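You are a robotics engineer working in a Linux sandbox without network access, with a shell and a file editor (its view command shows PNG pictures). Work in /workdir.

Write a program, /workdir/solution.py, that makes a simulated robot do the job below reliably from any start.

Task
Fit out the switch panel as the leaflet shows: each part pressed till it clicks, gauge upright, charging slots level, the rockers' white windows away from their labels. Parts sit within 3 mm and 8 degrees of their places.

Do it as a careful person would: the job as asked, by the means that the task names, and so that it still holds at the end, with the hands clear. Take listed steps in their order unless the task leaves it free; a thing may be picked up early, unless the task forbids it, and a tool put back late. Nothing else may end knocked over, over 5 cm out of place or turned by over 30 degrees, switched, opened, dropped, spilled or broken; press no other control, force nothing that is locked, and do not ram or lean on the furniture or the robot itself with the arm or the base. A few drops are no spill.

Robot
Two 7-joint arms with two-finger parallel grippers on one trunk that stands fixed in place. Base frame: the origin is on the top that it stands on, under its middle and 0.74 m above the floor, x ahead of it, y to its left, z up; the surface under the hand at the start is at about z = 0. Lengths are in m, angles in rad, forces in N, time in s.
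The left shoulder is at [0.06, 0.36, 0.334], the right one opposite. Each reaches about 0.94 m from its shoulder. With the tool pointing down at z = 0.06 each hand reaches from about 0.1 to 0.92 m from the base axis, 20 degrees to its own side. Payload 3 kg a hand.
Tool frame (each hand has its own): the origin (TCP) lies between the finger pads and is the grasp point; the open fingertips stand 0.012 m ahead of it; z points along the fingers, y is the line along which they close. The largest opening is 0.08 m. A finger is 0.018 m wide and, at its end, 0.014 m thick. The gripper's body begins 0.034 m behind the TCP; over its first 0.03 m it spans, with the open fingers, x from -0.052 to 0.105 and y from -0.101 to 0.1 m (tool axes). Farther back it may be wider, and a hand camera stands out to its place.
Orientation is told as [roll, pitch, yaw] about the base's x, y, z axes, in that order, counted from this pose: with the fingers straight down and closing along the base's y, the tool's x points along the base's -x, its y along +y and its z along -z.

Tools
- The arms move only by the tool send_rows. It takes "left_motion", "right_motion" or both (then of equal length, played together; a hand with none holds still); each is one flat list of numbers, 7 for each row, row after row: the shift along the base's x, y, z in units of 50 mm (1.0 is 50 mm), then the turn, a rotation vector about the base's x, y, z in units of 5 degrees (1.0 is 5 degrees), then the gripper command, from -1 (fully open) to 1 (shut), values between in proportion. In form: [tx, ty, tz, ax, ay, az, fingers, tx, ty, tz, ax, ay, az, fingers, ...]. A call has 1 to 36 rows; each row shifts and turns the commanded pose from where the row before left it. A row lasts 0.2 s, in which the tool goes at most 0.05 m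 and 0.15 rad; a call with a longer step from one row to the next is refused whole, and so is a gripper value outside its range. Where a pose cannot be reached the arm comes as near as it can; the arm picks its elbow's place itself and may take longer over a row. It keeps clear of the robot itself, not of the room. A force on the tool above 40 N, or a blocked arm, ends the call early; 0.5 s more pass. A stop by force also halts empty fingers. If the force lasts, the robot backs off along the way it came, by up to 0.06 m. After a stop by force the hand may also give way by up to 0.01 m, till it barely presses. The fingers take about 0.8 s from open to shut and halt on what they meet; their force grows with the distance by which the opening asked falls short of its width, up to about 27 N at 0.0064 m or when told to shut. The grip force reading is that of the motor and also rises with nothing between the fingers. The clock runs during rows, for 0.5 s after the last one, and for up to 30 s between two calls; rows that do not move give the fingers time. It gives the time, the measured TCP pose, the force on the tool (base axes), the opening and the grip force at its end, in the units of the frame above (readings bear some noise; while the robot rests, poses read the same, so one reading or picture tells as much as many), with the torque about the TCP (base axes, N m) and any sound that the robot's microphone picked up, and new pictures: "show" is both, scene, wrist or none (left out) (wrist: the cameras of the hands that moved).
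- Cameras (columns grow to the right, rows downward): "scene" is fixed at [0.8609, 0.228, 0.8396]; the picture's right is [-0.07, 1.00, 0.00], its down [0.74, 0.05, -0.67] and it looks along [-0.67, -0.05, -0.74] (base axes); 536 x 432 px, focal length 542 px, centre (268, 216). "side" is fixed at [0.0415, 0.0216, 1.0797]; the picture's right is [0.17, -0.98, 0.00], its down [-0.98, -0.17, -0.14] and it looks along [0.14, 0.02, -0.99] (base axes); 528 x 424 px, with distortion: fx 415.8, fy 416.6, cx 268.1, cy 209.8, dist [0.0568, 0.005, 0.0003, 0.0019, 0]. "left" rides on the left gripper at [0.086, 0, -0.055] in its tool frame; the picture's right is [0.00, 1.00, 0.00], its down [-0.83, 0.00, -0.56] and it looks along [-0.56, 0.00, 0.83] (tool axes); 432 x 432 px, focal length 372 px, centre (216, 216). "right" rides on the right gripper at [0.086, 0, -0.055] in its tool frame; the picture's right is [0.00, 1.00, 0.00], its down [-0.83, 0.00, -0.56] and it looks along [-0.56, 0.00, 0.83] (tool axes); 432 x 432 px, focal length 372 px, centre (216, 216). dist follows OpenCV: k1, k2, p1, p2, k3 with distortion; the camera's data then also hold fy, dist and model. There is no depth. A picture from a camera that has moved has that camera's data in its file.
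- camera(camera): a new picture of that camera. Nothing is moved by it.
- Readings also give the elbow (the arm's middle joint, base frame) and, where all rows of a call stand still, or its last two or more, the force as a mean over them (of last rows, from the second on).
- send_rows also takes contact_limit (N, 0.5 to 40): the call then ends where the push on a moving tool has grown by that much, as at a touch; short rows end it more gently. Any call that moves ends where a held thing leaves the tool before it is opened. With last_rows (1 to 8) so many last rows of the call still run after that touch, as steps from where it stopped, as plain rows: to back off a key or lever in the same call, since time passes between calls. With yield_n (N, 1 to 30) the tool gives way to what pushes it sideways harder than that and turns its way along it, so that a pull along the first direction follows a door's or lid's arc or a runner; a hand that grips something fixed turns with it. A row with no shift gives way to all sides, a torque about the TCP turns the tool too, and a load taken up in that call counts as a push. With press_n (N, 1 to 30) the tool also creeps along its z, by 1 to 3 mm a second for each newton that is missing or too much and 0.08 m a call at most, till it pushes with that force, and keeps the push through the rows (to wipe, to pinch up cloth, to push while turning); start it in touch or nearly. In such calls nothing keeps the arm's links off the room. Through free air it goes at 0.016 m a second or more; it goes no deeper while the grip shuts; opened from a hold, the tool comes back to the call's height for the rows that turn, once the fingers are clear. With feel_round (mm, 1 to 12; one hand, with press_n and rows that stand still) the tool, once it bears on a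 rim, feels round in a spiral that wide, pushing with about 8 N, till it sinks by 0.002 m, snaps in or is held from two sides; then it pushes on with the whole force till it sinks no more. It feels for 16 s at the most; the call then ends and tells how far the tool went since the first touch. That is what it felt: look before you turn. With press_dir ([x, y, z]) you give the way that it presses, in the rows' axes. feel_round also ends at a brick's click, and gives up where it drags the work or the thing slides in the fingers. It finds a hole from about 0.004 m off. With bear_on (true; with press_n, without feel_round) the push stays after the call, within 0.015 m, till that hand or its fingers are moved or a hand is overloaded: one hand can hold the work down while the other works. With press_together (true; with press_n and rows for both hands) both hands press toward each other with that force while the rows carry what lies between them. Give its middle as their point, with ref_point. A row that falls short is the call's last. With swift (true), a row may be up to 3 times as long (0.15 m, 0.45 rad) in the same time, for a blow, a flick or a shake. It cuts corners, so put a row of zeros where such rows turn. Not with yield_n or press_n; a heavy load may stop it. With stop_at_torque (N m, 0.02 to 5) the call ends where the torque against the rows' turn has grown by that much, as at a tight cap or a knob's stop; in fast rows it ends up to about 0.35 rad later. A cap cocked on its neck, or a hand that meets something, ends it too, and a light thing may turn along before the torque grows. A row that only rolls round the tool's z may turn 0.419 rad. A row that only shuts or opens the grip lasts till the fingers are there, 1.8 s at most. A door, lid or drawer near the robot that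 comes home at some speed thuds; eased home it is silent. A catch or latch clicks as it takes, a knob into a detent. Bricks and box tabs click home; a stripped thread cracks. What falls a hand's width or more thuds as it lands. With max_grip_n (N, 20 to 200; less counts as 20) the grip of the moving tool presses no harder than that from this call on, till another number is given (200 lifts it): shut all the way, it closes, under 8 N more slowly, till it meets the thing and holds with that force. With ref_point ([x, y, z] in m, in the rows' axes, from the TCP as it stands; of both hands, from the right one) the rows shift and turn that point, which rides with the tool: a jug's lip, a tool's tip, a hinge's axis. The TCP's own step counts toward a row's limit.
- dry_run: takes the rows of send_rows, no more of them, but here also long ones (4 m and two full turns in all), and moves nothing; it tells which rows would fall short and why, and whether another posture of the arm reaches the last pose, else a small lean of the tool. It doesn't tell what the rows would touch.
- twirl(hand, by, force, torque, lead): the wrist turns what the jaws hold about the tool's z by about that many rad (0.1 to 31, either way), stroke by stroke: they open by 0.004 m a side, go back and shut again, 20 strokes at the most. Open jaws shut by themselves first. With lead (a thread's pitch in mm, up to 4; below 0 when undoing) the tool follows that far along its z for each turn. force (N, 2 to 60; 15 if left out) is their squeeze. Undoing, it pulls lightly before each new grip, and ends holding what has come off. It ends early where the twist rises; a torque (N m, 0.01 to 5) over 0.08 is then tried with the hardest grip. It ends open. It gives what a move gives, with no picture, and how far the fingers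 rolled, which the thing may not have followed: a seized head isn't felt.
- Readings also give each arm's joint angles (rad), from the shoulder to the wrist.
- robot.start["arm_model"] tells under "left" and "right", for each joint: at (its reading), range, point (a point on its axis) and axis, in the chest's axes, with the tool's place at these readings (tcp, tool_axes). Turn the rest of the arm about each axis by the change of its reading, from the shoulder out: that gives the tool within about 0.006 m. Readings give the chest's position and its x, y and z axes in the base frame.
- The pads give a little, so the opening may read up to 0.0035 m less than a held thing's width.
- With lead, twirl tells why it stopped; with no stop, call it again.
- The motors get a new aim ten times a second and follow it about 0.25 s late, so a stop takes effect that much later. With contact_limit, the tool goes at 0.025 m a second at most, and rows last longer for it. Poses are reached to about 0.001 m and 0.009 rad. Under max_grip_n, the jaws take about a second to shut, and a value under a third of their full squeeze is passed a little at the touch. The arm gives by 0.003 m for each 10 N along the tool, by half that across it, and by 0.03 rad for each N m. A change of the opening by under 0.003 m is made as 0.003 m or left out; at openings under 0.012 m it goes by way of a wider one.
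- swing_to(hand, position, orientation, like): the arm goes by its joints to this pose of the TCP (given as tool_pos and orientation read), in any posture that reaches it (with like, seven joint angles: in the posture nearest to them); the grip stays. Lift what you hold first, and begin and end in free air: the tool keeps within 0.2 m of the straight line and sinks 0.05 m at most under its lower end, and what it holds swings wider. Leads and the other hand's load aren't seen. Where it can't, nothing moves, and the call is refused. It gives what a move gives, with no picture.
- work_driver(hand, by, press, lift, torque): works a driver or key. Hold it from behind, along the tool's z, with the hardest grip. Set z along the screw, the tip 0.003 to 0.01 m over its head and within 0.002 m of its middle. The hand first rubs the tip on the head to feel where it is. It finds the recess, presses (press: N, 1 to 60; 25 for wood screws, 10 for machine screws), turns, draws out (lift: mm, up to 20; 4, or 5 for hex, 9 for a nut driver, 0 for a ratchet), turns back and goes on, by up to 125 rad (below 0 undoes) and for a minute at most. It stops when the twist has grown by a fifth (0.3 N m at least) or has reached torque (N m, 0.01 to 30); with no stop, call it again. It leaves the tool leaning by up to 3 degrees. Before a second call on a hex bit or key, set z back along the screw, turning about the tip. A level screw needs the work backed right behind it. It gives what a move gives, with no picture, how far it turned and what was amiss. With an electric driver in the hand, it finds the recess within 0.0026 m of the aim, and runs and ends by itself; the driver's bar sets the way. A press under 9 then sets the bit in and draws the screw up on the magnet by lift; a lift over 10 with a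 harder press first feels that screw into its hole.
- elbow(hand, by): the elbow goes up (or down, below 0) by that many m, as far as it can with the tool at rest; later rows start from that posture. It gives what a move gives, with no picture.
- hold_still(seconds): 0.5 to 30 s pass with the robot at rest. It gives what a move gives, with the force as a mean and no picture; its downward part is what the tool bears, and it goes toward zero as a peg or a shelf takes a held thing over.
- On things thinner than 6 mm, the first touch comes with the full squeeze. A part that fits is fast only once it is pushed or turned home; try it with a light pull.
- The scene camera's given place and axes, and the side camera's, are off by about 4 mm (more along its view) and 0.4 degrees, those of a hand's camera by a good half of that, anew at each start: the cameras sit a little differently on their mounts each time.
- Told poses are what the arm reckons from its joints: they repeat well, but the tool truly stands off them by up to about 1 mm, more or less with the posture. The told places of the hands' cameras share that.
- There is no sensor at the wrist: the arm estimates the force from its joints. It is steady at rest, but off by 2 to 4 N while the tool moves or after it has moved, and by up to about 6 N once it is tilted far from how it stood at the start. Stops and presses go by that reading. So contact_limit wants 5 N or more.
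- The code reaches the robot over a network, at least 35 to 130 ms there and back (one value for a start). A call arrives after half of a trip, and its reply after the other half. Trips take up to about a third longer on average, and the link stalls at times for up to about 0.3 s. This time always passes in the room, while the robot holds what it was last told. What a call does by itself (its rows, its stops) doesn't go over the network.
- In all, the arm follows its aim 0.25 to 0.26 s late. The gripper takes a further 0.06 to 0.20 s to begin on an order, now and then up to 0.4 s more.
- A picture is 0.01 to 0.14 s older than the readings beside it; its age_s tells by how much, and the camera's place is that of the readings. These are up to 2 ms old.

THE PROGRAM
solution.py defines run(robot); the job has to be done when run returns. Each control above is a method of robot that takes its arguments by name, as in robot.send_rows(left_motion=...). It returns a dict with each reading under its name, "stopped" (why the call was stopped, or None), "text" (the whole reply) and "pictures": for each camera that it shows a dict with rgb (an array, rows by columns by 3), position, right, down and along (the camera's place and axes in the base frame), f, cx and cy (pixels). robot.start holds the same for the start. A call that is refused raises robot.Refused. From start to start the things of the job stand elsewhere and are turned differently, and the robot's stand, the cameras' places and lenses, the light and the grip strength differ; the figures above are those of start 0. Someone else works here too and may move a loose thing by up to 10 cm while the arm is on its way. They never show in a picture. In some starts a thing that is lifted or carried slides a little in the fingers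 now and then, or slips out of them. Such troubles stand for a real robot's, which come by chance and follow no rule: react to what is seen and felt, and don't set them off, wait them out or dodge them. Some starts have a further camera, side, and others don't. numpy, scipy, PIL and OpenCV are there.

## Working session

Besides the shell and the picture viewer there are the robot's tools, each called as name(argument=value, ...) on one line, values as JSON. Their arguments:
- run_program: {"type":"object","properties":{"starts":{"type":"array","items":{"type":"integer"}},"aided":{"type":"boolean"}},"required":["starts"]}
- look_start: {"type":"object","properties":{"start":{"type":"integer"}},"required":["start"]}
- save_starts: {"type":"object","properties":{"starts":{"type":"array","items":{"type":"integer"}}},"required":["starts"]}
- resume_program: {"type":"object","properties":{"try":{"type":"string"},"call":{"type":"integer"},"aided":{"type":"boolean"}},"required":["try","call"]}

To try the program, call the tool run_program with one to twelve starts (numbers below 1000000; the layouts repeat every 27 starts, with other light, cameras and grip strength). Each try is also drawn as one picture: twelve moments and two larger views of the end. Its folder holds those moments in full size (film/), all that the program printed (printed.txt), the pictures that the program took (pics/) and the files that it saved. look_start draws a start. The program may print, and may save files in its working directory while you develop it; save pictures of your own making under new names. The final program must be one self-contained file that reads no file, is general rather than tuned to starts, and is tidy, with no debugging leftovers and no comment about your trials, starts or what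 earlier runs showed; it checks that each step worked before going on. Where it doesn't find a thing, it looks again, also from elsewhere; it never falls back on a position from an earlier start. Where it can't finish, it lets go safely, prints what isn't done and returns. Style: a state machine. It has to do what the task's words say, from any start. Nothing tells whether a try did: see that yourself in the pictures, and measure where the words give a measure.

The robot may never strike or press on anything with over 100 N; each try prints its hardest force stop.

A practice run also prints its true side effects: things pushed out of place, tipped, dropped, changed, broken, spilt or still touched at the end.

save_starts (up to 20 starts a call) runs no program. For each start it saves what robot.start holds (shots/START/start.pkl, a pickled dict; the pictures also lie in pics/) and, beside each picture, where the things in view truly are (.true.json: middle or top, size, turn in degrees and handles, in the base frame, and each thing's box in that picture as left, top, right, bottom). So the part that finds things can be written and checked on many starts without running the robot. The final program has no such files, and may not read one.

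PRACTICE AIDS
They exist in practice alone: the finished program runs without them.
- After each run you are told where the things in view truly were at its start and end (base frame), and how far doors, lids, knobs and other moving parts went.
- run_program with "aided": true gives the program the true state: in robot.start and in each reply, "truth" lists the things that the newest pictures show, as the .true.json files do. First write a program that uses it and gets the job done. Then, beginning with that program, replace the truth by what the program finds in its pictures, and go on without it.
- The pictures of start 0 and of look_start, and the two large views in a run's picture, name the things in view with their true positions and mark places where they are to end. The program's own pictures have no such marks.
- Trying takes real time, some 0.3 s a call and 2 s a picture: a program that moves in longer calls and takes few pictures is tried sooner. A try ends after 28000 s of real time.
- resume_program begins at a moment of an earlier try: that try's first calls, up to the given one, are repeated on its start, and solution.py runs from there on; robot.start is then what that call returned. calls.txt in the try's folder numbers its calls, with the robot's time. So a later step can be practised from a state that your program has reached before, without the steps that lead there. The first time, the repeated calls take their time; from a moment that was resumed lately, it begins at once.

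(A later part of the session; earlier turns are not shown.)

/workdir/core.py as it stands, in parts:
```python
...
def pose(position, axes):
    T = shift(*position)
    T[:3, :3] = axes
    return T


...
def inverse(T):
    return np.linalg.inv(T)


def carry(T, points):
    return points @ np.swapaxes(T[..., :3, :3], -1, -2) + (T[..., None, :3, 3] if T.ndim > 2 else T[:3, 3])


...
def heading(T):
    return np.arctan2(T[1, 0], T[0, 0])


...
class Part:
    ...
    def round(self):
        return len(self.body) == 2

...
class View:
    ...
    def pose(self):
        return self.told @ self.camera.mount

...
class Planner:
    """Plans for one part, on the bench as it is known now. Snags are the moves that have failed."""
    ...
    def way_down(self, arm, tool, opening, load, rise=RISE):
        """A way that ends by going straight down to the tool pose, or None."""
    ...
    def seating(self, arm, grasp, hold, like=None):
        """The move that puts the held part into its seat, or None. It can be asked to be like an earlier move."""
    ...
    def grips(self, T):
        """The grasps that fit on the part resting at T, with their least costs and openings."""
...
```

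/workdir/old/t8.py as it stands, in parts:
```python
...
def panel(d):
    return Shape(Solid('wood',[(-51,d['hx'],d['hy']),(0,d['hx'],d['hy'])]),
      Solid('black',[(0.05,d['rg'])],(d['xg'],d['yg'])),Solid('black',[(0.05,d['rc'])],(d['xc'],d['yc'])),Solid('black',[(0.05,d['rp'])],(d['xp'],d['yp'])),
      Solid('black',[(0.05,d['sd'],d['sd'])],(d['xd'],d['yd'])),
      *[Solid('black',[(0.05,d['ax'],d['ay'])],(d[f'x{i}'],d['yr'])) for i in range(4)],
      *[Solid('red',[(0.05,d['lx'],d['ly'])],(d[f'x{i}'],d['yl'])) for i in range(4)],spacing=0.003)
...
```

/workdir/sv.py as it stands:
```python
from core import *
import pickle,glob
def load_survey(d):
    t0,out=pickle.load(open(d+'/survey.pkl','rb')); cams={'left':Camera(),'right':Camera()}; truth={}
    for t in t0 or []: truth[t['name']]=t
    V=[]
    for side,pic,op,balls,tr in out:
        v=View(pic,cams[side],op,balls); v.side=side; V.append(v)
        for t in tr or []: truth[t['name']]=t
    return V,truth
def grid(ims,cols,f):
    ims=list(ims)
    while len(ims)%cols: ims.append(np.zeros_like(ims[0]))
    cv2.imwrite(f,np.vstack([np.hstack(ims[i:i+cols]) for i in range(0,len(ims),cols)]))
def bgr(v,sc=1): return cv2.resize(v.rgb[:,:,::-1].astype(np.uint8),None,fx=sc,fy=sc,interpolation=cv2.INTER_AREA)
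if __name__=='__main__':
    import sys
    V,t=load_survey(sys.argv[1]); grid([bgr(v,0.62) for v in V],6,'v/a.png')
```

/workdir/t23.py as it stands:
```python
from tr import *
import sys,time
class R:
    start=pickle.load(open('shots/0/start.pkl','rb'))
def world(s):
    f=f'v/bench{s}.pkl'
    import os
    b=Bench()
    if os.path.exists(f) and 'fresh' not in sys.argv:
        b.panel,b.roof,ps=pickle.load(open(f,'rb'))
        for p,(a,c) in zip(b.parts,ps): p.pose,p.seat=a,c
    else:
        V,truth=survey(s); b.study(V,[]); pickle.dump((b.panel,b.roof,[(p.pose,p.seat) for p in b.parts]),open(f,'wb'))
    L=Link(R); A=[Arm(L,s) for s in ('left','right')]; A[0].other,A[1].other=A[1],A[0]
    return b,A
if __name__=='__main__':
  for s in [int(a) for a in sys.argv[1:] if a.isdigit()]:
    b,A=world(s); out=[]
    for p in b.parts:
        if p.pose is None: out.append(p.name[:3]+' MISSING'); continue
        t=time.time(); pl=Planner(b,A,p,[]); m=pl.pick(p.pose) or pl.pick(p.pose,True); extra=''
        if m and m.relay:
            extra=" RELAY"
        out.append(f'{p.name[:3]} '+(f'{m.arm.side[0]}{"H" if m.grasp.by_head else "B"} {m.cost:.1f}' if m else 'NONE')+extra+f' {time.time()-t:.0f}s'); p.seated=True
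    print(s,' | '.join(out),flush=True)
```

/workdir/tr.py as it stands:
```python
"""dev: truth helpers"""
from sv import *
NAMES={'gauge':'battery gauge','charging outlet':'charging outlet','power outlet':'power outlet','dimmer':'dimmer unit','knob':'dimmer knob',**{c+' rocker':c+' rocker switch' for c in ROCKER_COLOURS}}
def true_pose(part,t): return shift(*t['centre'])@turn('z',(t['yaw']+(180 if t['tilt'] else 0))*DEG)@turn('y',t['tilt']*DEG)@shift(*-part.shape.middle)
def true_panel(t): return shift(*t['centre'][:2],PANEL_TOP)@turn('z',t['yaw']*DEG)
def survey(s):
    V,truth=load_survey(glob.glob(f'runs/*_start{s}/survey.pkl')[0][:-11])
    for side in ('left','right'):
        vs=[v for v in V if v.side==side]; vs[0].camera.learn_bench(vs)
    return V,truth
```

View /workdir/v/a.png

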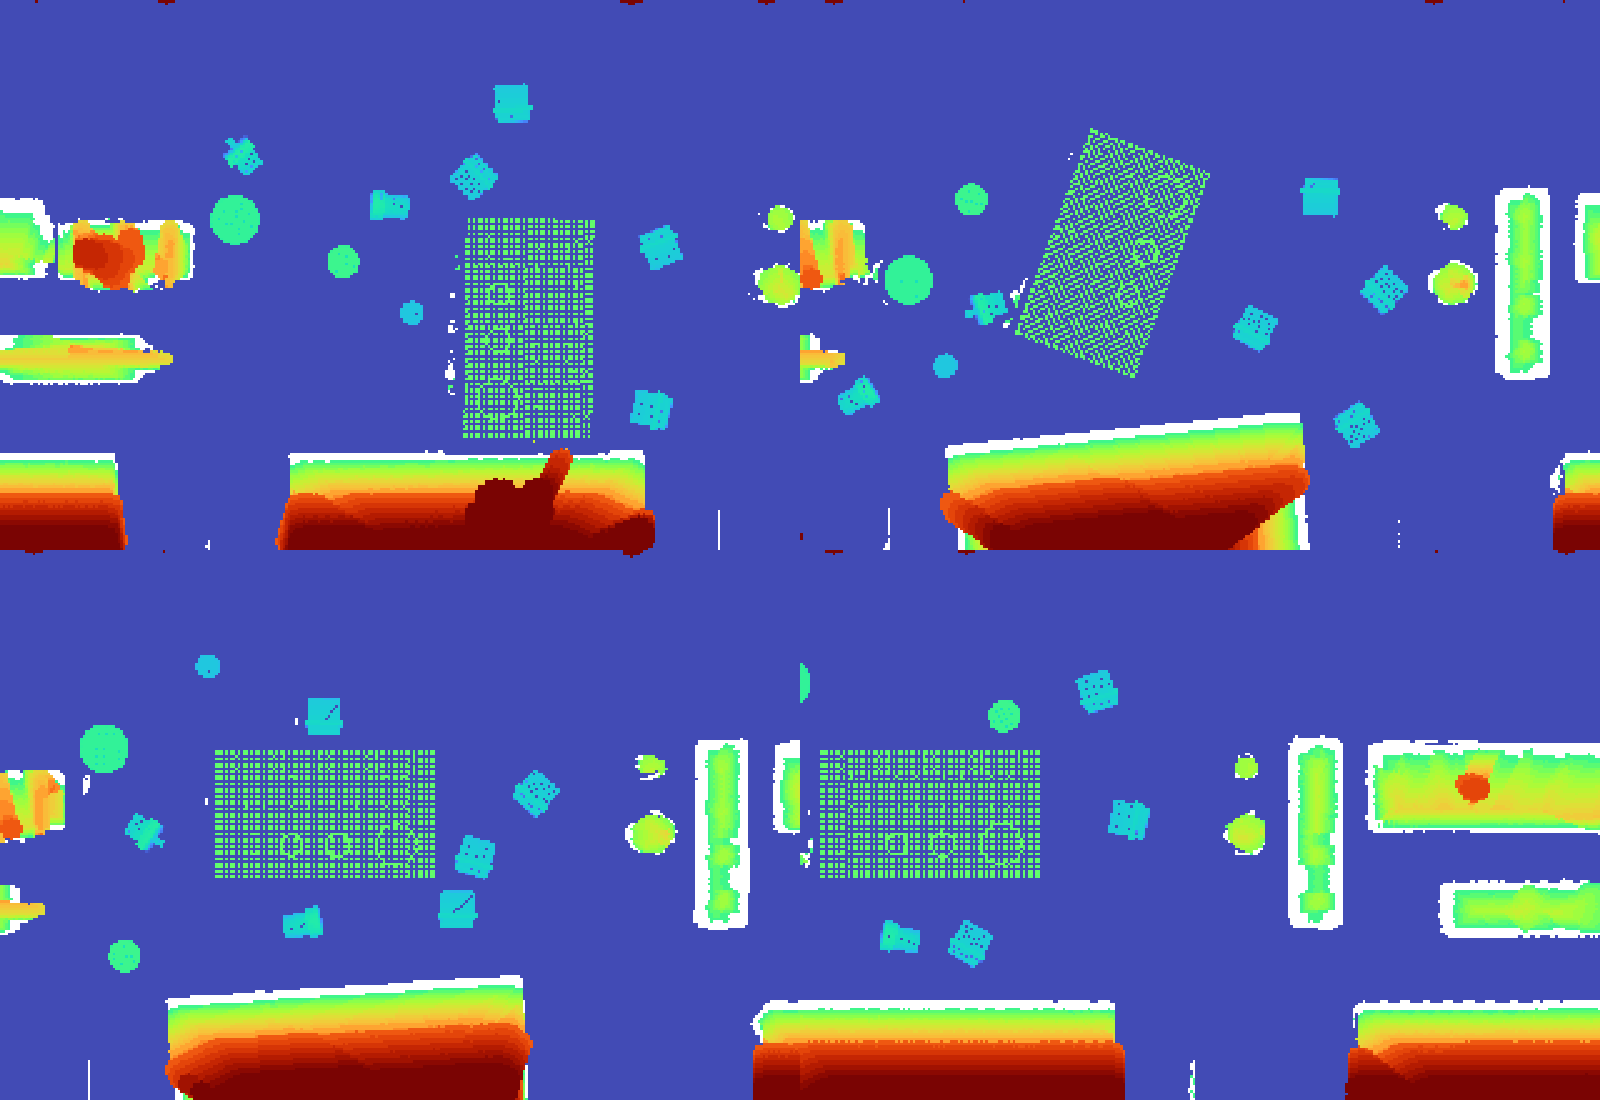

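```bash
cd /workdir && export OPENBLAS_NUM_THREADS=1 && ls shots | tr '\n' ' ' && cat > t25.py <<'E'
from tr import *
import sys
V,truth=survey(int(sys.argv[1]))
for k,t in truth.items(): print(k,t.get('centre'),t.get('size'),t.get('yaw'),t.get('tilt'))
grid([bgr(v,0.8) for v in V if v.side=='left'][:8],4,'v/a.png')
E
python3 t25.py 30
```

```text
0 1 10 11 12 13 14 15 16 17 18 19 2 20 21 22 23 24 25 26 3 4 5 6 7 8 9 switch panel [0.278, -0.324, 0.026] [0.26, 0.15, 0.051] -90.0 0
battery gauge [0.121, -0.497, 0.02] [0.056, 0.056, 0.039] -25.0 0
charging outlet [0.16, -0.235, 0.021] [0.036, 0.036, 0.041] 139.0 0
power outlet [0.427, -0.36, 0.015] [0.033, 0.033, 0.041] 79.0 82
dimmer unit [0.159, -0.599, 0.016] [0.034, 0.034, 0.044] -175.0 76
dimmer knob [0.426, -0.612, 0.01] [0.026, 0.026, 0.02] -84.0 0
yellow rocker switch [0.433, -0.276, 0.012] [0.026, 0.044, 0.041] 149.0 84
blue rocker switch [0.131, -0.123, 0.012] [0.026, 0.044, 0.041] -162.0 84
green rocker switch [0.284, -0.085, 0.012] [0.026, 0.044, 0.041] -103.0 84
red rocker switch [0.352, -0.507, 0.012] [0.026, 0.044, 0.041] 126.0 84
leaflet [0.599, -0.315, 0.133] [0.42, 0.193, 0.265] -90.0 0
rack upright [0.267, -0.678, 0.058] [0.009, 0.082, 0.101] -90.0 0
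rack back board [0.39, -0.795, 0.049] [0.236, 0.007, 0.085] -90.0 0
multimeter [0.93, -0.11, 0.177] [0.09, 0.17, 0.034] 90.0 0
upright holder [0.26, -0.73, 0.012] [0.15, 0.06, 0.023] -90.0 0
red hose tail [0.381, 0.14, 0.031] [0.021, 0.021, 0.05] -90.0 0
yellow hose tail [0.327, 0.14, 0.031] [0.021, 0.021, 0.05] -90.0 0
blue hose tail [0.273, 0.14, 0.031] [0.021, 0.021, 0.05] -90.0 0
strainer bowl [0.3, 0.055, 0.028] [0.048, 0.048, 0.055] -90.0 0
hose tail holder [0.3, 0.14, 0.01] [0.05, 0.22, 0.02] -90.0 0
green hose tail [0.219, 0.14, 0.031] [0.021, 0.021, 0.05] -90.0 0
strainer screen [0.22, 0.055, 0.026] [0.028, 0.028, 0.052] -90.0 0
manifold board [0.245, 0.402, 0.033] [0.39, 0.1, 0.066] -90.0 0
back board holder [0.39, -0.795, 0.012] [0.16, 0.05, 0.024] -90.0 0
```

View /workdir/v/a.png

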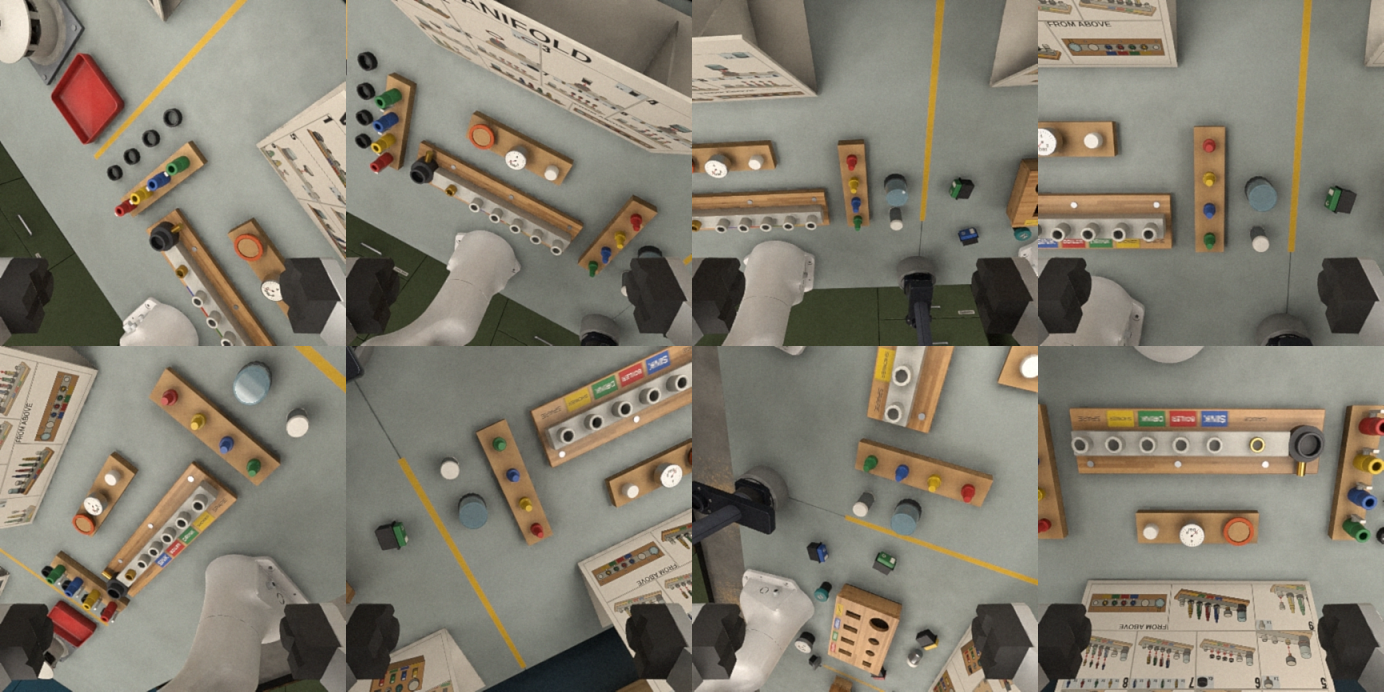

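```bash
cd /workdir && export OPENBLAS_NUM_THREADS=1 && cat > t26.py <<'E'
from t23 import *
for s in [int(a) for a in sys.argv[1:] if a.isdigit()]:
    b,A=world(s); out=[]
    print(s,'panel',b.panel[:2,3].round(2),round(heading(b.panel)/DEG))
    for p in b.parts:
        pl=Planner(b,A,p,[]); t=time.time()
        heads=[g for g in p.grasps if g.by_head]
        if p.round and len(p.turns)>4: heads=heads[:5]
        heads=heads[::1+len(heads)//40]
        seats=[[pl.seating(a,g,inverse(g.tool)) for g in heads] for a in A]
        txt=f'  {p.name[:6]} at {p.pose[:2,3].round(2)} seat '+' '.join(f'{sum(map(bool,x))}/{len(x)}:{min([m.cost for m in x if m],default=-1):.1f}' for x in seats)
        gr=list(pl.grips(p.pose)); gr=gr[::1+len(gr)//40]
        ways=[[pl.way_down(a,p.pose@g.tool,o,carry(inverse(g.tool),p.shape.cloud[::3])) for c,g,o in gr] for a in A]
        txt+=' pick '+' '.join(f'{sum(map(bool,x))}/{len(x)}' for x in ways)
        print(txt,f'{time.time()-t:.0f}s',flush=True); p.seated=True
E
(python3 t26.py 29 34 37 44 > v/o1.txt &  python3 t26.py 39 40 45 53 > v/o2.txt; wait); cat v/o1.txt v/o2.txt
```

```text
29 panel [ 0.28 -0.09] -90
  gauge at [ 0.2  -0.36] seat 30/30:0.0 30/30:0.0 pick 0/30 0/30 3s
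  chargi at [ 0.45 -0.33] seat 30/30:0.0 30/30:0.0 pick 13/24 24/24 3s
  power  at [ 0.41 -0.11] seat 5/5:0.0 5/5:0.0 pick 0/0 0/0 2s
  dimmer at [ 0.3 -0.3] seat 20/20:0.0 20/20:0.5 pick 0/1 0/1 1s
  knob at [ 0.1  -0.23] seat 5/5:0.0 5/5:0.2 pick 0/28 0/28 5s
  red ro at [0.4  0.07] seat 10/20:0.0 8/20:1.6 pick 0/0 0/0 1s
  green  at [ 0.17 -0.09] seat 20/20:0.0 20/20:0.5 pick 1/1 1/1 1s
  blue r at [0.33 0.09] seat 19/20:0.0 19/20:0.0 pick 0/0 0/0 1s
  yellow at [0.26 0.16] seat 10/20:0.0 10/20:0.0 pick 4/4 4/4 1s
34 panel [ 0.23 -0.04] 10
  gauge at [ 0.13 -0.21] seat 3/30:1.2 3/30:2.3 pick 0/39 0/39 3s
  chargi at [ 0.42 -0.18] seat 26/30:0.0 26/30:0.0 pick 20/22 20/22 3s
  power  at [ 0.36 -0.2 ] seat 5/5:0.0 5/5:0.0 pick 4/4 4/4 1s
  dimmer at [ 0.41 -0.06] seat 20/20:0.0 20/20:0.0 pick 0/0 0/0 1s
  knob at [ 0.42 -0.25] seat 5/5:0.0 5/5:0.0 pick 13/18 13/18 2s
  red ro at [0.29 0.27] seat 12/20:0.0 12/20:0.0 pick 4/4 4/4 1s
  green  at [0.42 0.26] seat 18/20:0.0 18/20:0.0 pick 1/1 1/1 1s
  blue r at [0.15 0.23] seat 11/20:0.3 11/20:0.4 pick 0/4 0/4 1s
  yellow at [0.25 0.15] seat 3/20:1.5 2/20:2.8 pick 4/4 4/4 1s
37 panel [ 0.29 -0.17] -80
  gauge at [ 0.23 -0.4 ] seat 30/30:0.0 30/30:0.0 pick 0/8 0/8 2s
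  chargi at [ 0.44 -0.25] seat 30/30:0.0 30/30:0.0 pick 16/16 16/16 3s
  power  at [ 0.31 -0.37] seat 5/5:0.0 5/5:0.0 pick 0/0 0/0 2s
  dimmer at [ 0.4  -0.35] seat 20/20:0.0 20/20:1.3 pick 0/1 1/1 1s
  knob at [ 0.44 -0.42] seat 5/5:0.0 5/5:0.4 pick 0/27 23/27 5s
  red ro at [0.19 0.02] seat 8/20:0.0 0/20:-1.0 pick 1/1 1/1 1s
  green  at [ 0.07 -0.11] seat 18/20:0.0 12/20:1.1 pick 0/4 0/4 2s
  blue r at [0.32 0.03] seat 19/20:0.0 15/20:0.6 pick 0/0 0/0 1s
  yellow at [0.14 0.21] seat 10/20:0.0 10/20:0.0 pick 0/2 0/2 1s
44 panel [0.27 0.09] -90
  gauge at [ 0.1  -0.05] seat 29/30:0.0 30/30:0.0 pick 0/31 0/31 4s
  chargi at [0.39 0.22] seat 28/30:0.0 28/30:0.0 pick 12/12 12/12 3s
  power  at [ 0.36 -0.12] seat 5/5:0.0 5/5:0.0 pick 0/1 0/1 1s
  dimmer at [ 0.13 -0.18] seat 20/20:0.0 20/20:0.0 pick 2/3 0/3 1s
  knob at [ 0.34 -0.24] seat 5/5:0.0 5/5:0.0 pick 0/0 0/0 1s
  red ro at [0.3  0.32] seat 12/20:0.0 12/20:0.0 pick 2/2 2/2 1s
  green  at [0.1  0.21] seat 20/20:0.0 20/20:0.0 pick 0/1 0/1 1s
  blue r at [0.12 0.06] seat 19/20:0.6 19/20:0.0 pick 0/1 0/1 1s
  yellow at [0.19 0.27] seat 8/20:1.2 10/20:0.0 pick 0/0 0/0 1s
39 panel [ 0.26 -0.04] 87
  gauge at [ 0.18 -0.27] seat 30/30:0.0 21/30:0.5 pick 1/32 0/32 4s
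  chargi at [ 0.46 -0.35] seat 30/30:0.0 30/30:0.0 pick 7/27 20/27 3s
  power  at [ 0.05 -0.11] seat 5/5:0.0 5/5:0.0 pick 3/5 3/5 1s
  dimmer at [0.41 0.05] seat 20/20:0.0 20/20:0.0 pick 0/0 0/0 1s
  knob at [ 0.11 -0.08] seat 5/5:0.0 5/5:0.0 pick 0/27 0/27 4s
  red ro at [ 0.4  -0.03] seat 12/20:0.0 12/20:0.0 pick 0/0 0/0 1s
  green  at [0.25 0.25] seat 20/20:0.0 20/20:0.0 pick 1/1 1/1 2s
  blue r at [0.43 0.13] seat 19/20:0.0 19/20:0.0 pick 0/0 0/0 1s
  yellow at [0.14 0.16] seat 10/20:0.0 10/20:0.1 pick 1/1 1/1 1s
40 panel [ 0.27 -0.02] -90
  gauge at [ 0.27 -0.23] seat 30/30:0.0 30/30:0.0 pick 27/32 16/32 5s
  chargi at [ 0.44 -0.14] seat 28/30:0.0 28/30:0.0 pick 23/23 23/23 3s
  power  at [ 0.45 -0.22] seat 5/5:0.0 5/5:0.1 pick 1/1 1/1 1s
  dimmer at [0.43 0.05] seat 20/20:0.0 20/20:0.0 pick 0/0 0/0 1s
  knob at [ 0.15 -0.25] seat 5/5:0.0 5/5:0.2 pick 0/38 0/38 4s
  red ro at [ 0.45 -0.04] seat 12/20:0.0 10/20:0.5 pick 0/0 0/0 1s
  green  at [0.39 0.17] seat 20/20:0.0 20/20:0.0 pick 4/4 4/4 2s
  blue r at [0.12 0.08] seat 19/20:0.0 19/20:0.0 pick 0/0 0/0 1s
  yellow at [0.24 0.24] seat 10/20:0.0 10/20:0.0 pick 1/1 0/1 1s
45 panel [ 0.2  -0.03] 2
  gauge at [ 0.25 -0.23] seat 0/30:-1.0 0/30:-1.0 pick 21/31 11/31 5s
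  chargi at [ 0.41 -0.08] seat 26/30:0.0 26/30:0.0 pick 35/38 35/38 4s
  power  at [ 0.13 -0.19] seat 5/5:0.0 5/5:0.0 pick 0/1 0/1 1s
  dimmer at [ 0.44 -0.29] seat 20/20:0.0 20/20:0.0 pick 0/0 0/0 1s
  knob at [ 0.24 -0.32] seat 5/5:0.0 5/5:0.0 pick 0/0 0/0 1s
  red ro at [0.13 0.22] seat 12/20:0.0 12/20:0.0 pick 1/4 0/4 1s
  green  at [0.32 0.2 ] seat 20/20:0.0 20/20:0.0 pick 4/4 4/4 2s
  blue r at [0.22 0.27] seat 13/20:0.2 12/20:1.1 pick 0/1 0/1 1s
  yellow at [0.23 0.11] seat 2/20:1.9 2/20:3.7 pick 0/0 0/0 1s
53 panel [ 0.17 -0.64] -4
  gauge at [ 0.19 -0.49] seat 0/30:-1.0 8/30:1.3 pick 0/15 0/15 2s
  chargi at [ 0.49 -0.67] seat 0/30:-1.0 16/30:1.3 pick 0/25 24/25 3s
  power  at [ 0.33 -0.36] seat 0/5:-1.0 5/5:0.3 pick 4/5 3/5 3s
  dimmer at [ 0.36 -0.53] seat 0/20:-1.0 16/20:2.8 pick 0/1 1/1 0s
  knob at [ 0.36 -0.62] seat 0/5:-1.0 5/5:0.0 pick 0/24 22/24 3s
  red ro at [ 0.2  -0.16] seat 0/20:-1.0 0/20:-1.0 pick 1/1 1/1 0s
  green  at [ 0.33 -0.18] seat 0/20:-1.0 8/20:2.2 pick 4/4 4/4 1s
  blue r at [ 0.13 -0.22] seat 0/20:-1.0 19/20:0.0 pick 0/4 0/4 1s
  yellow at [ 0.41 -0.35] seat 0/20:-1.0 7/20:0.1 pick 1/1 1/1 1s
```

```bash
cd /workdir && export OPENBLAS_NUM_THREADS=1 && cat > t27.py <<'E'
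from t23 import *
im=np.full((800,1900,3),255,np.uint8)
px=lambda p:(int(950+p[1]*1100),int(120+p[0]*1100))
for c,r in [((0.06,0.36),0.1),((0.06,-0.36),0.1),((0.06,0.36),0.2),((0.06,-0.36),0.2),((0,0),0.05)]: cv2.circle(im,px(c),int(r*1100),(0,0,0),1)
for s in list(range(27,52))+[53]:
    b,A=world(s)
    for p in b.parts:
        if p.pose is None: print(s,p.name,'missing'); continue
        col={'gau':(0,0,255),'cha':(160,160,0),'pow':(255,0,255),'dim':(0,120,0),'kno':(0,0,0)}.get(p.name[:3],(255,100,0))
        m=carry(p.pose,p.shape.middle); cv2.circle(im,px(m),5,col,-1); cv2.putText(im,p.name[0]+str(s),px(m+[0,0.006,0]),0,0.4,col,1)
cv2.imwrite('v/a.png',im)
print(A[0].chain.limits, A[0].chain.signs, A[1].chain.signs)
E
python3 t27.py; ls runs; ls old
```

```text
[[-2.86234  2.86234]
 [-1.72788  1.72788]
 [-2.86234  2.86234]
 [ 0.10472  3.03687]
 [-2.86234  2.86234]
 [-0.57596  3.12414]
 [-3.64774  2.07694]] [-1.  1. -1.  1. -1.  1. -1.] [1. 1. 1. 1. 1. 1. 1.]
003_start0
004_start0
005_start0
006_start6
007_start6
008_start13
009_start0
010_start0
011_start0
012_start27
012_start28
013_start29
013_start30
013_start31
013_start32
013_start33
013_start34
013_start35
013_start36
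013_start37
013_start38
013_start39
013_start40
014_start41
014_start42
014_start43
014_start44
014_start45
014_start46
014_start47
014_start48
014_start49
014_start50
014_start51
014_start53
devlib.py
t1.py
t2.py
t3.py
t4.py
t5.py
t6.py
t7.py
t8.py
```

View /workdir/v/a.png

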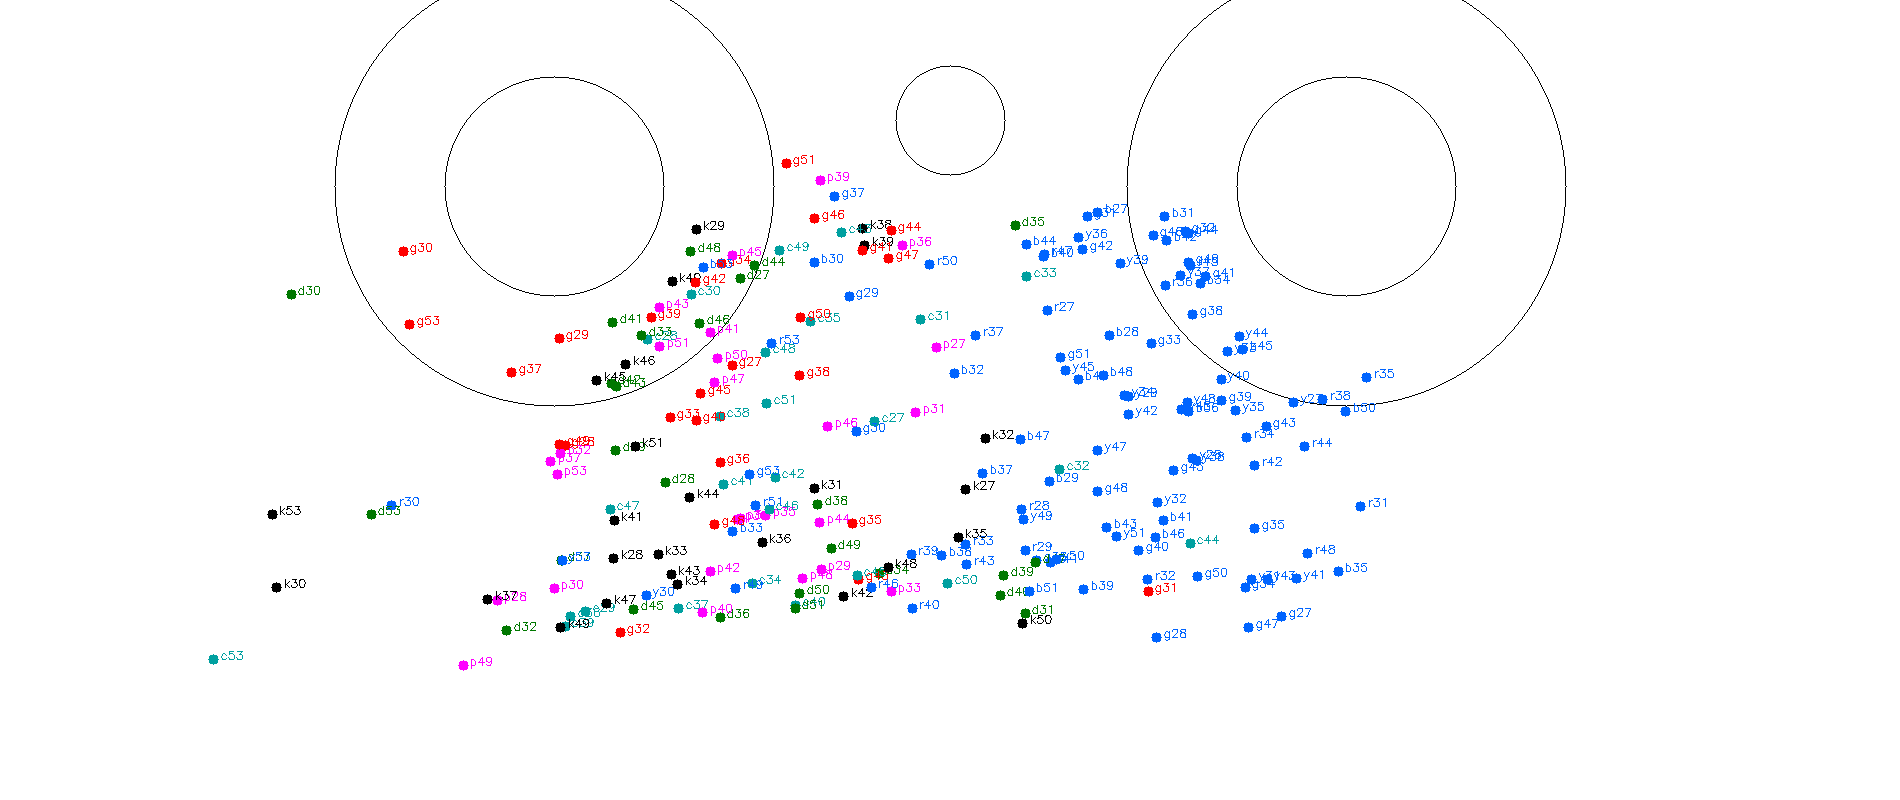

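```bash
cd /workdir && ls runs/0{06,07,08,09,10,11}_*; for d in runs/0{08,09,10,11}_*; do echo == $d; head -c 2500 $d/printed.txt; done
```

```text
runs/006_start6:
calls.txt
film
film.png
log.pkl
pics
printed.txt
solution.py

runs/007_start6:
bound.pkl
calls.txt
film
film.png
log.pkl
pics
printed.txt
solution.py

runs/008_start13:
calls.txt
film
film.png
log.pkl
pics
printed.txt
solution.py

runs/009_start0:
calls.txt
film
film.png
log.pkl
pics
printed.txt
solution.py

runs/010_start0:
calls.txt
film
film.png
log.pkl
pics
printed.txt
solution.py

runs/011_start0:
calls.txt
film
film.png
log.pkl
pics
printed.txt
solution.py
== runs/008_start13
line left t 1.1 gap [0.0003 0.0028] q-pred 0.003 F [1.3, 0.5, -1.2] w 0.08 []
swing left dq 0.86 t 2.7 qerr 0.014 gap [0.0008 0.0028]
line right t 1.2 gap [0.0008 0.002 ] q-pred 0.005 F [-0.4, 0.5, 1.4] w 0.08 []
swing right dq 1.17 t 2.6 qerr 0.014 gap [0.0003 0.006 ]
swing right dq 1.53 t 3.0 qerr 0.030 gap [0.0008 0.002 ]
swing right dq 0.25 t 1.1 qerr 0.160 gap [0.0004 0.005 ]
swing right dq 0.50 t 1.6 qerr 0.008 gap [0.0005 0.0023]
line right t 1.0 gap [0.0007 0.0051] q-pred 0.005 F [-0.5, 2.0, 3.6] w 0.08 []
line right t 1.1 gap [0.0009 0.0013] q-pred 0.003 F [-0.7, 0.5, 0.8] w 0.08 []
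swing right dq 0.97 t 2.0 qerr 0.014 gap [0.0002 0.0021]
line right t 1.0 gap [0.001  0.0012] q-pred 0.007 F [-0.2, 0.9, 1.6] w 0.08 []
line right t 1.0 gap [0.0018 0.0035] q-pred 0.014 F [-0.9, 1.6, 0.6] w 0.08 []
swing right dq 1.92 t 3.5 qerr 0.039 gap [0.0006 0.0045]
line right t 1.5 gap [0.0007 0.0064] q-pred 0.033 F [-0.9, 0.2, 0.9] w 0.08 []
line right t 1.2 gap [0.0012 0.0028] q-pred 0.034 F [-1.8, 1.5, 0.8] w 0.08 []
swing right dq 1.05 t 2.2 qerr 0.068 gap [0.0003 0.0042]
line right t 1.0 gap [0.0003 0.0011] q-pred 0.071 F [0.1, 1.6, 1.5] w 0.08 []
line right t 1.0 gap [0.0012 0.0087] q-pred 0.018 F [0.0, 0.9, 1.0] w 0.08 []
swing right dq 0.47 t 1.4 qerr 0.084 gap [0.0005 0.0051]
line right t 0.9 gap [0.0011 0.0081] q-pred 0.062 F [-0.6, 1.4, 0.7] w 0.08 []
line right t 1.1 gap [0.0008 0.0057] q-pred 0.011 F [-1.0, 2.1, 0.6] w 0.08 []
swing right dq 0.74 t 1.7 qerr 0.018 gap [0.0006 0.006 ]
line right t 1.1 gap [0.0006 0.0068] q-pred 0.010 F [0.2, 1.1, 0.9] w 0.08 []
line right t 1.0 gap [0.0007 0.0042] q-pred 0.012 F [-0.9, 2.2, -0.6] w 0.08 []
swing right dq 4.67 t 7.0 qerr 0.010 gap [0.0004 0.0033]
line right t 1.0 gap [0.0008 0.0057] q-pred 0.017 F [-0.9, 0.9, 1.3] w 0.08 []
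line right t 1.0 gap [0.0011 0.0051] q-pred 0.017 F [-0.4, 1.4, -0.3] w 0.08 []
swing right dq 0.80 t 1.9 qerr 0.044 gap [0.0005 0.0018]
line right t 1.0 gap [0.0004 0.0033] q-pred 0.012 F [-0.2, 1.9, 0.6] w 0.08 []
line right t 1.0 gap [0.0008 0.0028] q-pred 0.009 F [0.6, 0.7, 0.8] w 0.08 []
swing right dq 1.19 t 2.3 qerr 0.057 gap [0.0004 0.0054]
swing right dq 0.86 t 2.2 qerr 0.022 gap [0.0006 0.003 ]
line right t 1.0 gap [0.0009 0.0063] q-pred 0.012 F [-0.3, 0.5, 2.2] w 0.08 []
line right t 1.0 gap [0.0006 0.0043] q-pred 0.009 F [0.7, 1.5, 0.3] w 0.08 []
swing right dq 1.07 t 2.2 qerr 0.043 gap [0.0006 0.0064]
line right t 1.0 gap [0.0007 0.005 ] q-pred 0.014 F [-0.8, 0.7, 1.2] w== runs/009_start0
swing left dq 0.56 t 1.7 qerr 0.003 gap [0.0004 0.0036]
battery gauge 1.064650843716541
no ik
line right t 5.0 gap [0.0096 0.0544] q-pred 1.664 F [5.2, -2.3, 32.9] w 0.08 []
grip right 0.0 0.0 21.2
clock: 8.3
left_tool_pos: [0.2999, 0.5499, 0.3501]
left_orientation: [0.002, 0.0, 0.0]
left_contact_force: [-0.7, -1.9, 0.4]
left_mean force: [-0.57, -1.35, 0.6]
left_moment: [0.18, -0.15, 0.12]
left_width: 0.08
left_finger_force: 0.1
left_joint angles: [-0.661, -0.806, -0.007, 2.73, -0.005, 1.216, -0.663]
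left_elbow: [-0.0749, 0.2551, 0.6121]
right_tool_pos: [0.2221, -0.1995, 0.042]
right_orientation: [0.002, -0.004, 0.944]
right_contact_force: [-0.7, -0.3, -0.8]
right_mean force: [0.92, -0.72, 6.96]
right_moment: [-0.01, -0.11, -0.13]
right_width: 0.0
right_finger_force: 21.2
right_joint angles: [2.292, 0.314, -1.028, 2.998, 1.669, 0.271, -1.328]
right_elbow: [0.0222, -0.2099, 0.6209]
right joints allow a turn about the tool's z of: [3.316, -2.269]
chest position: [0.0003, 0.0001, 0.3342]
chest axes: [[1.0, 0.0, 0.0], [0.0, 1.0, 0.0], [0.0, 0.0, 1.0]]
line right t 4.6 gap [0.0004 0.0064] q-pred 4.723 F [0.3, 0.5, -2.3] w 0.0 []
line right t 1.3 gap [0.3205 1.6898] q-pred 1.469 F [0.4, -1.4, -0.9] w 0.0 []
line right t 1.1 gap [0.2852 1.4752] q-pred 1.466 F [0.6, -1.2, -1.1] w 0.0 []
     16.6 [0.2796, -0.1141, 0.1519] [0.008, -0.037, 0.412] F [0.3, -0.7, 0.1] M [0.13, 0.06, -0.07] w 0.0 20.5 None {}
      z 87.4
     17.7 [0.2797, -0.1143, 0.1494] [0.008, -0.037, 0.412] F [1.0, -0.7, 1.2] M [0.1, 0.0, -0.11] w 0.0 20.8 None {}
      z 84.9
     18.9 [0.2799, -0.114, 0.1471] [0.008, -0.037, 0.412] F [0.8, -0.4, 1.6] M [0.05, -0.03, -0.07] w 0.0 21.3 None {}
      z 82.60000000000001
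     20.1 [0.2801, -0.114, 0.1443] [0.008, -0.037, 0.412] F [0.4, -0.2, 1.7] M [-0.14, -0.04, -0.03] w 0.0 21.1 None {}
      z 79.80000000000001
clock: 20.1
left_tool_pos: [0.2999, 0.5499, 0.3501]
left_orientation: [0.002, 0.0, 0.0]
left_contact_force: [-0.1, 1.7, -0.1]
left_mean force: [-0.09, 1.68, -0.13]
left_moment: [-0.19, -0.19, 0.16]
left_width: 0.08
left_finger_force: 0.2
left_joint angles: [-0.661, -0.806, -0.007, 2.73, -0.005, 1.216, -0.663]
left_elbow: [-0.0749, 0.2551, 0.6121]
right_tool_pos: [0.2801, -0.114, 0.1443]
right_orientation: [0.008, -0.037, 0.412]
right_contact_force: [0.4, -0.2, 1.7]
right_mean force: [0.37, -0.24, 1.7]
right_moment: [-0.14, -0.04, -0.03]
right_width: 0.0
right_finger_force: 21.1
right_joint angles: [0.134, 0.22, 0.806, 2.421, 2.819, -0.553,== runs/010_start0
     60.7 [0.3661, 0.1186, 0.0797] [-0.007, 0.0, -1.419] F [0.03, 1.81, 1.28] M [-0.19, -0.01, -0.11] w 0.0345 26.6 None {}
     61.9 [0.3669, 0.1188, 0.0795] [-0.007, 0.0, -1.419] F [-1.11, 1.33, 0.53] M [-0.1, -0.05, -0.13] w 0.0345 27.3 None {}
     63.0 [0.3669, 0.1188, 0.0795] [-0.007, 0.0, -1.419] F [-1.5, 1.34, 0.42] M [-0.11, -0.03, -0.11] w 0.0345 27.3 None {}
     64.2 [0.3672, 0.1189, 0.0795] [-0.002, 0.0, -1.419] F [-3.07, 1.04, 0.6] M [-0.21, -0.02, -0.07] w 0.0345 26.8 None {}
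     65.5 [0.3672, 0.1189, 0.0795] [-0.002, 0.0, -1.417] F [-3.07, 1.15, 0.45] M [-0.19, -0.02, -0.06] w 0.0345 26.7 None {}

     66.7 [0.3672, 0.1189, 0.0795] [-0.002, 0.0, -1.417] F [-3.07, 1.14, 0.46] M [-0.19, -0.02, -0.06] w 0.0345 26.5 None {}
     67.9 [0.3672, 0.1189, 0.0795] [-0.002, 0.0, -1.417] F [-3.05, 1.16, 0.44] M [-0.21, -0.02, -0.05] w 0.0345 26.7 None {}
     69.0 [0.3671, 0.1189, 0.0795] [0.0, 0.0, -1.419] F [-1.3, 1.52, -0.03] M [-0.2, -0.07, -0.06] w 0.0345 27.4 None {}
     70.2 [0.3662, 0.1186, 0.0793] [0.0, 0.0, -1.419] F [0.51, 1.73, 0.01] M [-0.2, 0.05, -0.03] w 0.0345 27.8 None {}
     71.4 [0.3662, 0.1186, 0.0793] [0.002, 0.0, -1.419] F [1.02, 1.87, 0.16] M [-0.21, 0.04, -0.03] w 0.0345 27.0 None {}
     72.6 [0.3661, 0.1186, 0.0794] [0.004, 0.0, -1.419] F [2.78, 2.25, -0.39] M [-0.19, -0.04, -0.06] w 0.0345 27.2 None {}
     73.8 [0.3661, 0.1186, 0.0794] [0.004, 0.0, -1.419] F [2.7, 2.26, -0.33] M [-0.19, -0.05, -0.06] w 0.0345 27.2 None {}
     74.9 [0.3647, 0.1182, 0.0795] [0.002, -0.002, -1.419] F [2.7, 1.54, -0.04] M [-0.17, 0.05, -0.15] w 0.0345 27.4 None {}
     76.1 [0.3641, 0.1181, 0.0791] [0.002, -0.002, -1.417] F [2.75, 1.44, -0.17] M [-0.12, 0.03, -0.12] w 0.0345 27.3 None {}
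     77.3 [0.3641, 0.1181, 0.0791] [0.002, -0.002, -1.419] F [2.37, 1.31, -0.27] M [-0.13, 0.04, -0.12] w 0.0345 26.7 None {}

     78.5 [0.3641, 0.1181, 0.0791] [0.002, -0.002, -1.419] F [2.3, 1.27, -0.24] M [-0.1, 0.03, -0.12] w 0.0345 27.2 None {}
     79.6 [0.3641, 0.1181, 0.079] [0.0, 0.0, -1.419] F [1.32, 1.39, -0.04] M [-0.09, 0.07, -0.12] w 0.0345 26.3 None {}
     80.8 [0.3651, 0.1182, 0.079] [0.0, 0.0, -1.419] F [0.08, 1.21, 0.26] M [-0.17, 0.17, -0.07] w 0.0345 27.1 None {}
     82.0 [0.3651, 0.1182, 0.079] [0.0, 0.0, -1.419] F [-0.2, 1.17, 0.18] M [-0.15, 0.17, -0.08] w 0.0345 27.1 None {}
     83.2 [0.3654, 0.1184, 0.0789] [-0.001, 0.0, -1.417] F [-1.86, 1.05, 0.8] M [-0.13, 0.14, -0.03] w 0.0345 27.1 None {}

     84.3 [0.3654, 0.1184, 0.0789] == runs/011_start0
offset 1.5 0
line right t 0.8 gap [0.0007 0.0035] q-pred 0.006 F [-0.6, 0.3, -0.8] w 0.0345 []
line right t 0.9 gap [0.001  0.0082] q-pred 0.008 F [-0.5, 0.7, 0.3] w 0.0345 []
     51.8 [0.3683, 0.1189, 0.0995] [0.003, 0.0, -1.419] F [-0.5, 0.7, 0.3] M [-0.01, -0.08, -0.16] w 0.0345 26.7 None {'taken': '', 'arm_model': {'left': {'at': [-0.27646, -0.24731, 0.03752, 2.51572, 0.01117, 0.87179, -0.24662], 'range': [[-2.86234, 2.86234], [-1.72788, 1.72788], [-2.86234, 2.86234], [0.10472, 3.03687], [-2.86234, 2.86234], [-0.57596, 3.12414], [-3.64774, 2.07694]], 'point': [[0.06, 0.36, 0.0], [0.06, 0.36, 0.0], [-0.0144, 0.3389, 0.3064], [0.0633, 0.3577, 0.3266], [0.4003, 0.4419, 0.1431], [0.4003, 0.4419, 0.1431], [0.4857, 0.4635, 0.0362]], 'axis': [[0.0, 0.0, -1.0], [-0.2729, 0.962, 0.0], [0.2355, 0.0668, -0.9696], [-0.2376, 0.9713, 0.0092], [-0.7429, -0.1878, 0.6425], [-0.2446, 0.9696, 0.0006], [-0.0011, -0.0009, 1.0]], 'slides': [False, False, False, False, False, False, False], 'tcp': [0.4858, 0.4636, -0.0638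], 'tool_axes': [[-1.0, -0.0005, -0.0011], [-0.0005, 1.0, 0.0009], [0.0011, 0.0009, -1.0]]}, 'right': {'at': [0.48241, 0.19897, 0.08447, 1.93609, -0.01972, 1.00758, 0.57421], 'range': [[-2.86234, 2.86234], [-1.72788, 1.72788], [-2.86234, 2.86234], [0.10472, 3.03687], [-2.86234, 2.86234], [-0.57596, 3.12414], [-3.64774, 2.07694]], 'point': [[0.06, -0.36, 0.0], [0.06, -0.36, 0.0], [0.1153, -0.331, 0.3098], [0.1835, -0.2875, 0.2936], [0.4936, -0.0881, 0.1582], [0.4936, -0.0881, 0.1582], [0.5674, -0.0402, 0.0512]], 'axis': [[0.0, 0.0, 1.0], [-0.4639, 0.8859, 0.0], [0.175, 0.0917, 0.9803], [-0.5355, 0.8443, 0.0167], [0.7091, 0.4603, -0.5342], [-0.5445, 0.8388, 0.0], [-0.0002, -0.0001, -1.0]], 'slides': [False, False, False, False, False, False, False], 'tcp': [0.5674, -0.0402, -0.0488], 'tool_axes': [[-1.0, -0.0016, 0.0002], [-0.0016, 1.0, -0.0001], [-0.0002, -0.0001, -1.0]]}}}
     53.0 [0.3679, 0.1187, 0.098] [0.002, 0.0, -1.419] F [-0.12, 0.29, -0.14] M [0.05, -0.08, -0.04] w 0.0345 26.6 None {}
     54.2 [0.3679, 0.1186, 0.0957] [0.002, 0.0, -1.419] F [-0.39, 0.41, 0.52] M [-0.02, -0.02, -0.01] w 0.0345 26.8 None {}
     55.4 [0.368, 0.1186, 0.0936] [0.002, 0.0, -1.419] F [-0.16, -0.03, 0.64] M [0.0, -0.03, -0.02] w 0.0345 26.5 None {}
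     56.5 [0.3675, 0.1189, 0.0927] [0.0, -0.002, -1.417] F [-1.97, -1.29, 3.86] M [-0.08, 0.06, -0.08] w 0.0345 27.5 None {}
     57.7 [0.3673, 0.119, 0.0921] [-0.002, -0.002, -1.417] F [-4.41, -2.63, 7.28] M [-0.04, 0.16, -0.
```

```bash
cd /workdir && grep -v "^line\|^swing" runs/008_start13/printed.txt | head -30 | cut -c1-400; echo; head -c 1500 runs/007_start6/printed.txt; echo; sed -n 1,70p runs/007_start6/solution.py
```

```text
no ik
no ik
no ik
no ik
no ik
no ik
no ik
no ik
no ik
no ik
no ik

line left t 1.2 gap [0.0003 0.002 ] q-pred 0.002 F [0.2, -0.1, -0.4] w 0.0799 []
line right t 1.2 gap [0.0004 0.    ] q-pred 0.002 F [-2.5, 2.7, 0.3] w 0.0799 []
swing left dq 0.63 t 2.5 qerr 0.008 gap [0.0013 0.0028]
swing right dq 0.71 t 2.0 qerr 0.008 gap [0.0007 0.0054]
swing right dq 1.53 t 2.8 qerr 0.072 gap [0.0005 0.0021]
line right t 1.6 gap [0.0011 0.0046] q-pred 0.062 F [-2.6, 1.5, -2.3] w 0.0799 []
swing right dq 0.78 t 2.0 qerr 0.010 gap [0.0005 0.0026]
line right t 1.5 gap [0.0006 0.0022] q-pred 0.012 F [-0.1, 2.5, -0.8] w 0.0799 []
swing right dq 3.49 t 5.5 qerr 0.107 gap [0.0002 0.0015]
line right t 1.5 gap [0.0007 0.0045] q-pred 0.032 F [-1.6, 3.5, -1.4] w 0.0799 []
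swing right dq 2.30 t 4.4 qerr 0.092 gap [0.0005 0.005 ]
line right t 1.5 gap [0.0007 0.0036] q-pred 0.008 F [-1.3, 1.8, -2.3] w 0.0799 []
swing right dq 3.08 t 4.9 qerr 0.141 gap [0.0003 0.0046]
line right t 1.5 gap [0.0007 0.0038] q-pred 0.052 F [-0.7, 1.4, 0.5] w 0.0799 []
swing right dq 1.24 t 2.9 qerr 0.036 gap [0.0002 0.0029]
line right t 1.5 gap [0.0004 0.001 ] q-pred 0.023 F [-2.3, 2.0, -1.1] w 0.0799 []
swing right dq 2.03 t 4.2 qerr 0.098 gap [0.0005 0.0038]
line right t 1.5 gap [0.001  0.0054] q-pred 0.009 F [-2.0, 2.0, -1.9] w 0.0799 []
swing right dq 4.56 t 6.9 qerr 0.063 gap [0.0004 0.0037]
line right t 1.6 gap [0.0009 0.0041] q-pred 0.005 F [-3.6, 0.4, -2.3] w 0.0799 []
swing right dq 4.13 t 6.3 qerr 0.072 gap [0.0005 0.0059]
line right t 1.5 gap [0.0011 0.004 ] q-pred 0.009 F [-2.9
import sys,re,pickle
sys.path.insert(0,'/workdir')
from dev2 import *
def run(robot):
    d=D(robot); rng=np.random.default_rng(1)
    for h in d.g: d.line(h,shift(0,0,0.1)@d.T(h))
    data=[]
    sg={'left':1,'right':-1}
    def park(h,az):
        T=shift(0.06+0.42*np.cos(az),sg[h]*(0.36+0.42*np.sin(az)),0.42)@turn('z',sg[h]*az)@DOWN
        d.swing(h,T)
    for h in d.g: park(h,0.7)
    for h,o in [('right','left'),('left','right')]:
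      for tgt in ['own','other','pole']:
        for rep in range(9 if tgt!='pole' else 3):
            if tgt=='other' and rep%3==0: park(o,[0.4,0.9,1.5][rep//3])
            B={'own':np.array([0.06,sg[h]*0.36]),'other':np.array([0.06,sg[o]*0.36]),'pole':np.zeros(2)}[tgt]
            side=-np.sign(B[1]) if tgt!='pole' else 1
            az=side*rng.uniform(-0.5 if tgt!='other' else 0,1.3) if tgt!='pole' else rng.uniform(-1,1)
            u=np.array([np.cos(az),np.sin(az),0]); t=np.array([-u[1],u[0],0])
            for _ in range(10):
                yaw=rng.uniform(-np.pi,np.pi); tilt=rng.choice([0,0.3,0.6])
                T=shift(*(B+0.33*u[:2]),0.2)@nudge(np.r_[0,0,0,t*tilt])@turn('z',yaw)@DOWN
                Q=d.c[h].postures(T,0.25); Q=Q[(abs(Q[:,2])<1.3)&(abs(Q[:,1])<1.2)]
                if len(Q): break
            if not len(Q): continue
            if d.swing(h,T,Q[rng.integers(len(Q))]) is None: continue
            for k in range(8):
                z=rng.choice([0.02,0.02,0.06,0.12]); a2=az+rng.uniform(-.3,.3); u2=np.array([np.cos(a2),np.sin(a2)])
                Rm=nudge(np.r_[0,0,0,t*rng.uniform(-0.15,0.25)+u*rng.uniform(-.25,.25)])@turn('z',rng.uniform(-.5,.5))@pose([0,0,0],T[:3,:3])
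                A=shift(*(B+0.30*u2),z)@Rm; E=shift(*(B+0.09*u2),z)@Rm
                path=[d.T(h)]+[between(d.T(h),A,s) for s in np.linspace(0,1,6)[1:]]+[between(A,E,s) for s in np.linspace(0,1,31)[1:]]
                rows=[]
                for a,b in zip(path,path[1:]):
                    rows+=list((b[:3,3]-a[:3,3])/0.05)+list(Rotation.from_matrix(b[:3,:3]@a[:3,:3].T).as_rotvec()/5/DEG)+[-1]
                r=d.r.dry_run(**{h+'_motion':[float(x) for x in rows]})
                data.append((h,tgt,d.q(h),d.q(o),path,r['text']))
            d.line(h,shift(0,0,0.12)@d.T(h))
      park(h,0.7)
    pickle.dump(data,open('bound.pkl','wb'))
    print(r.keys())
```

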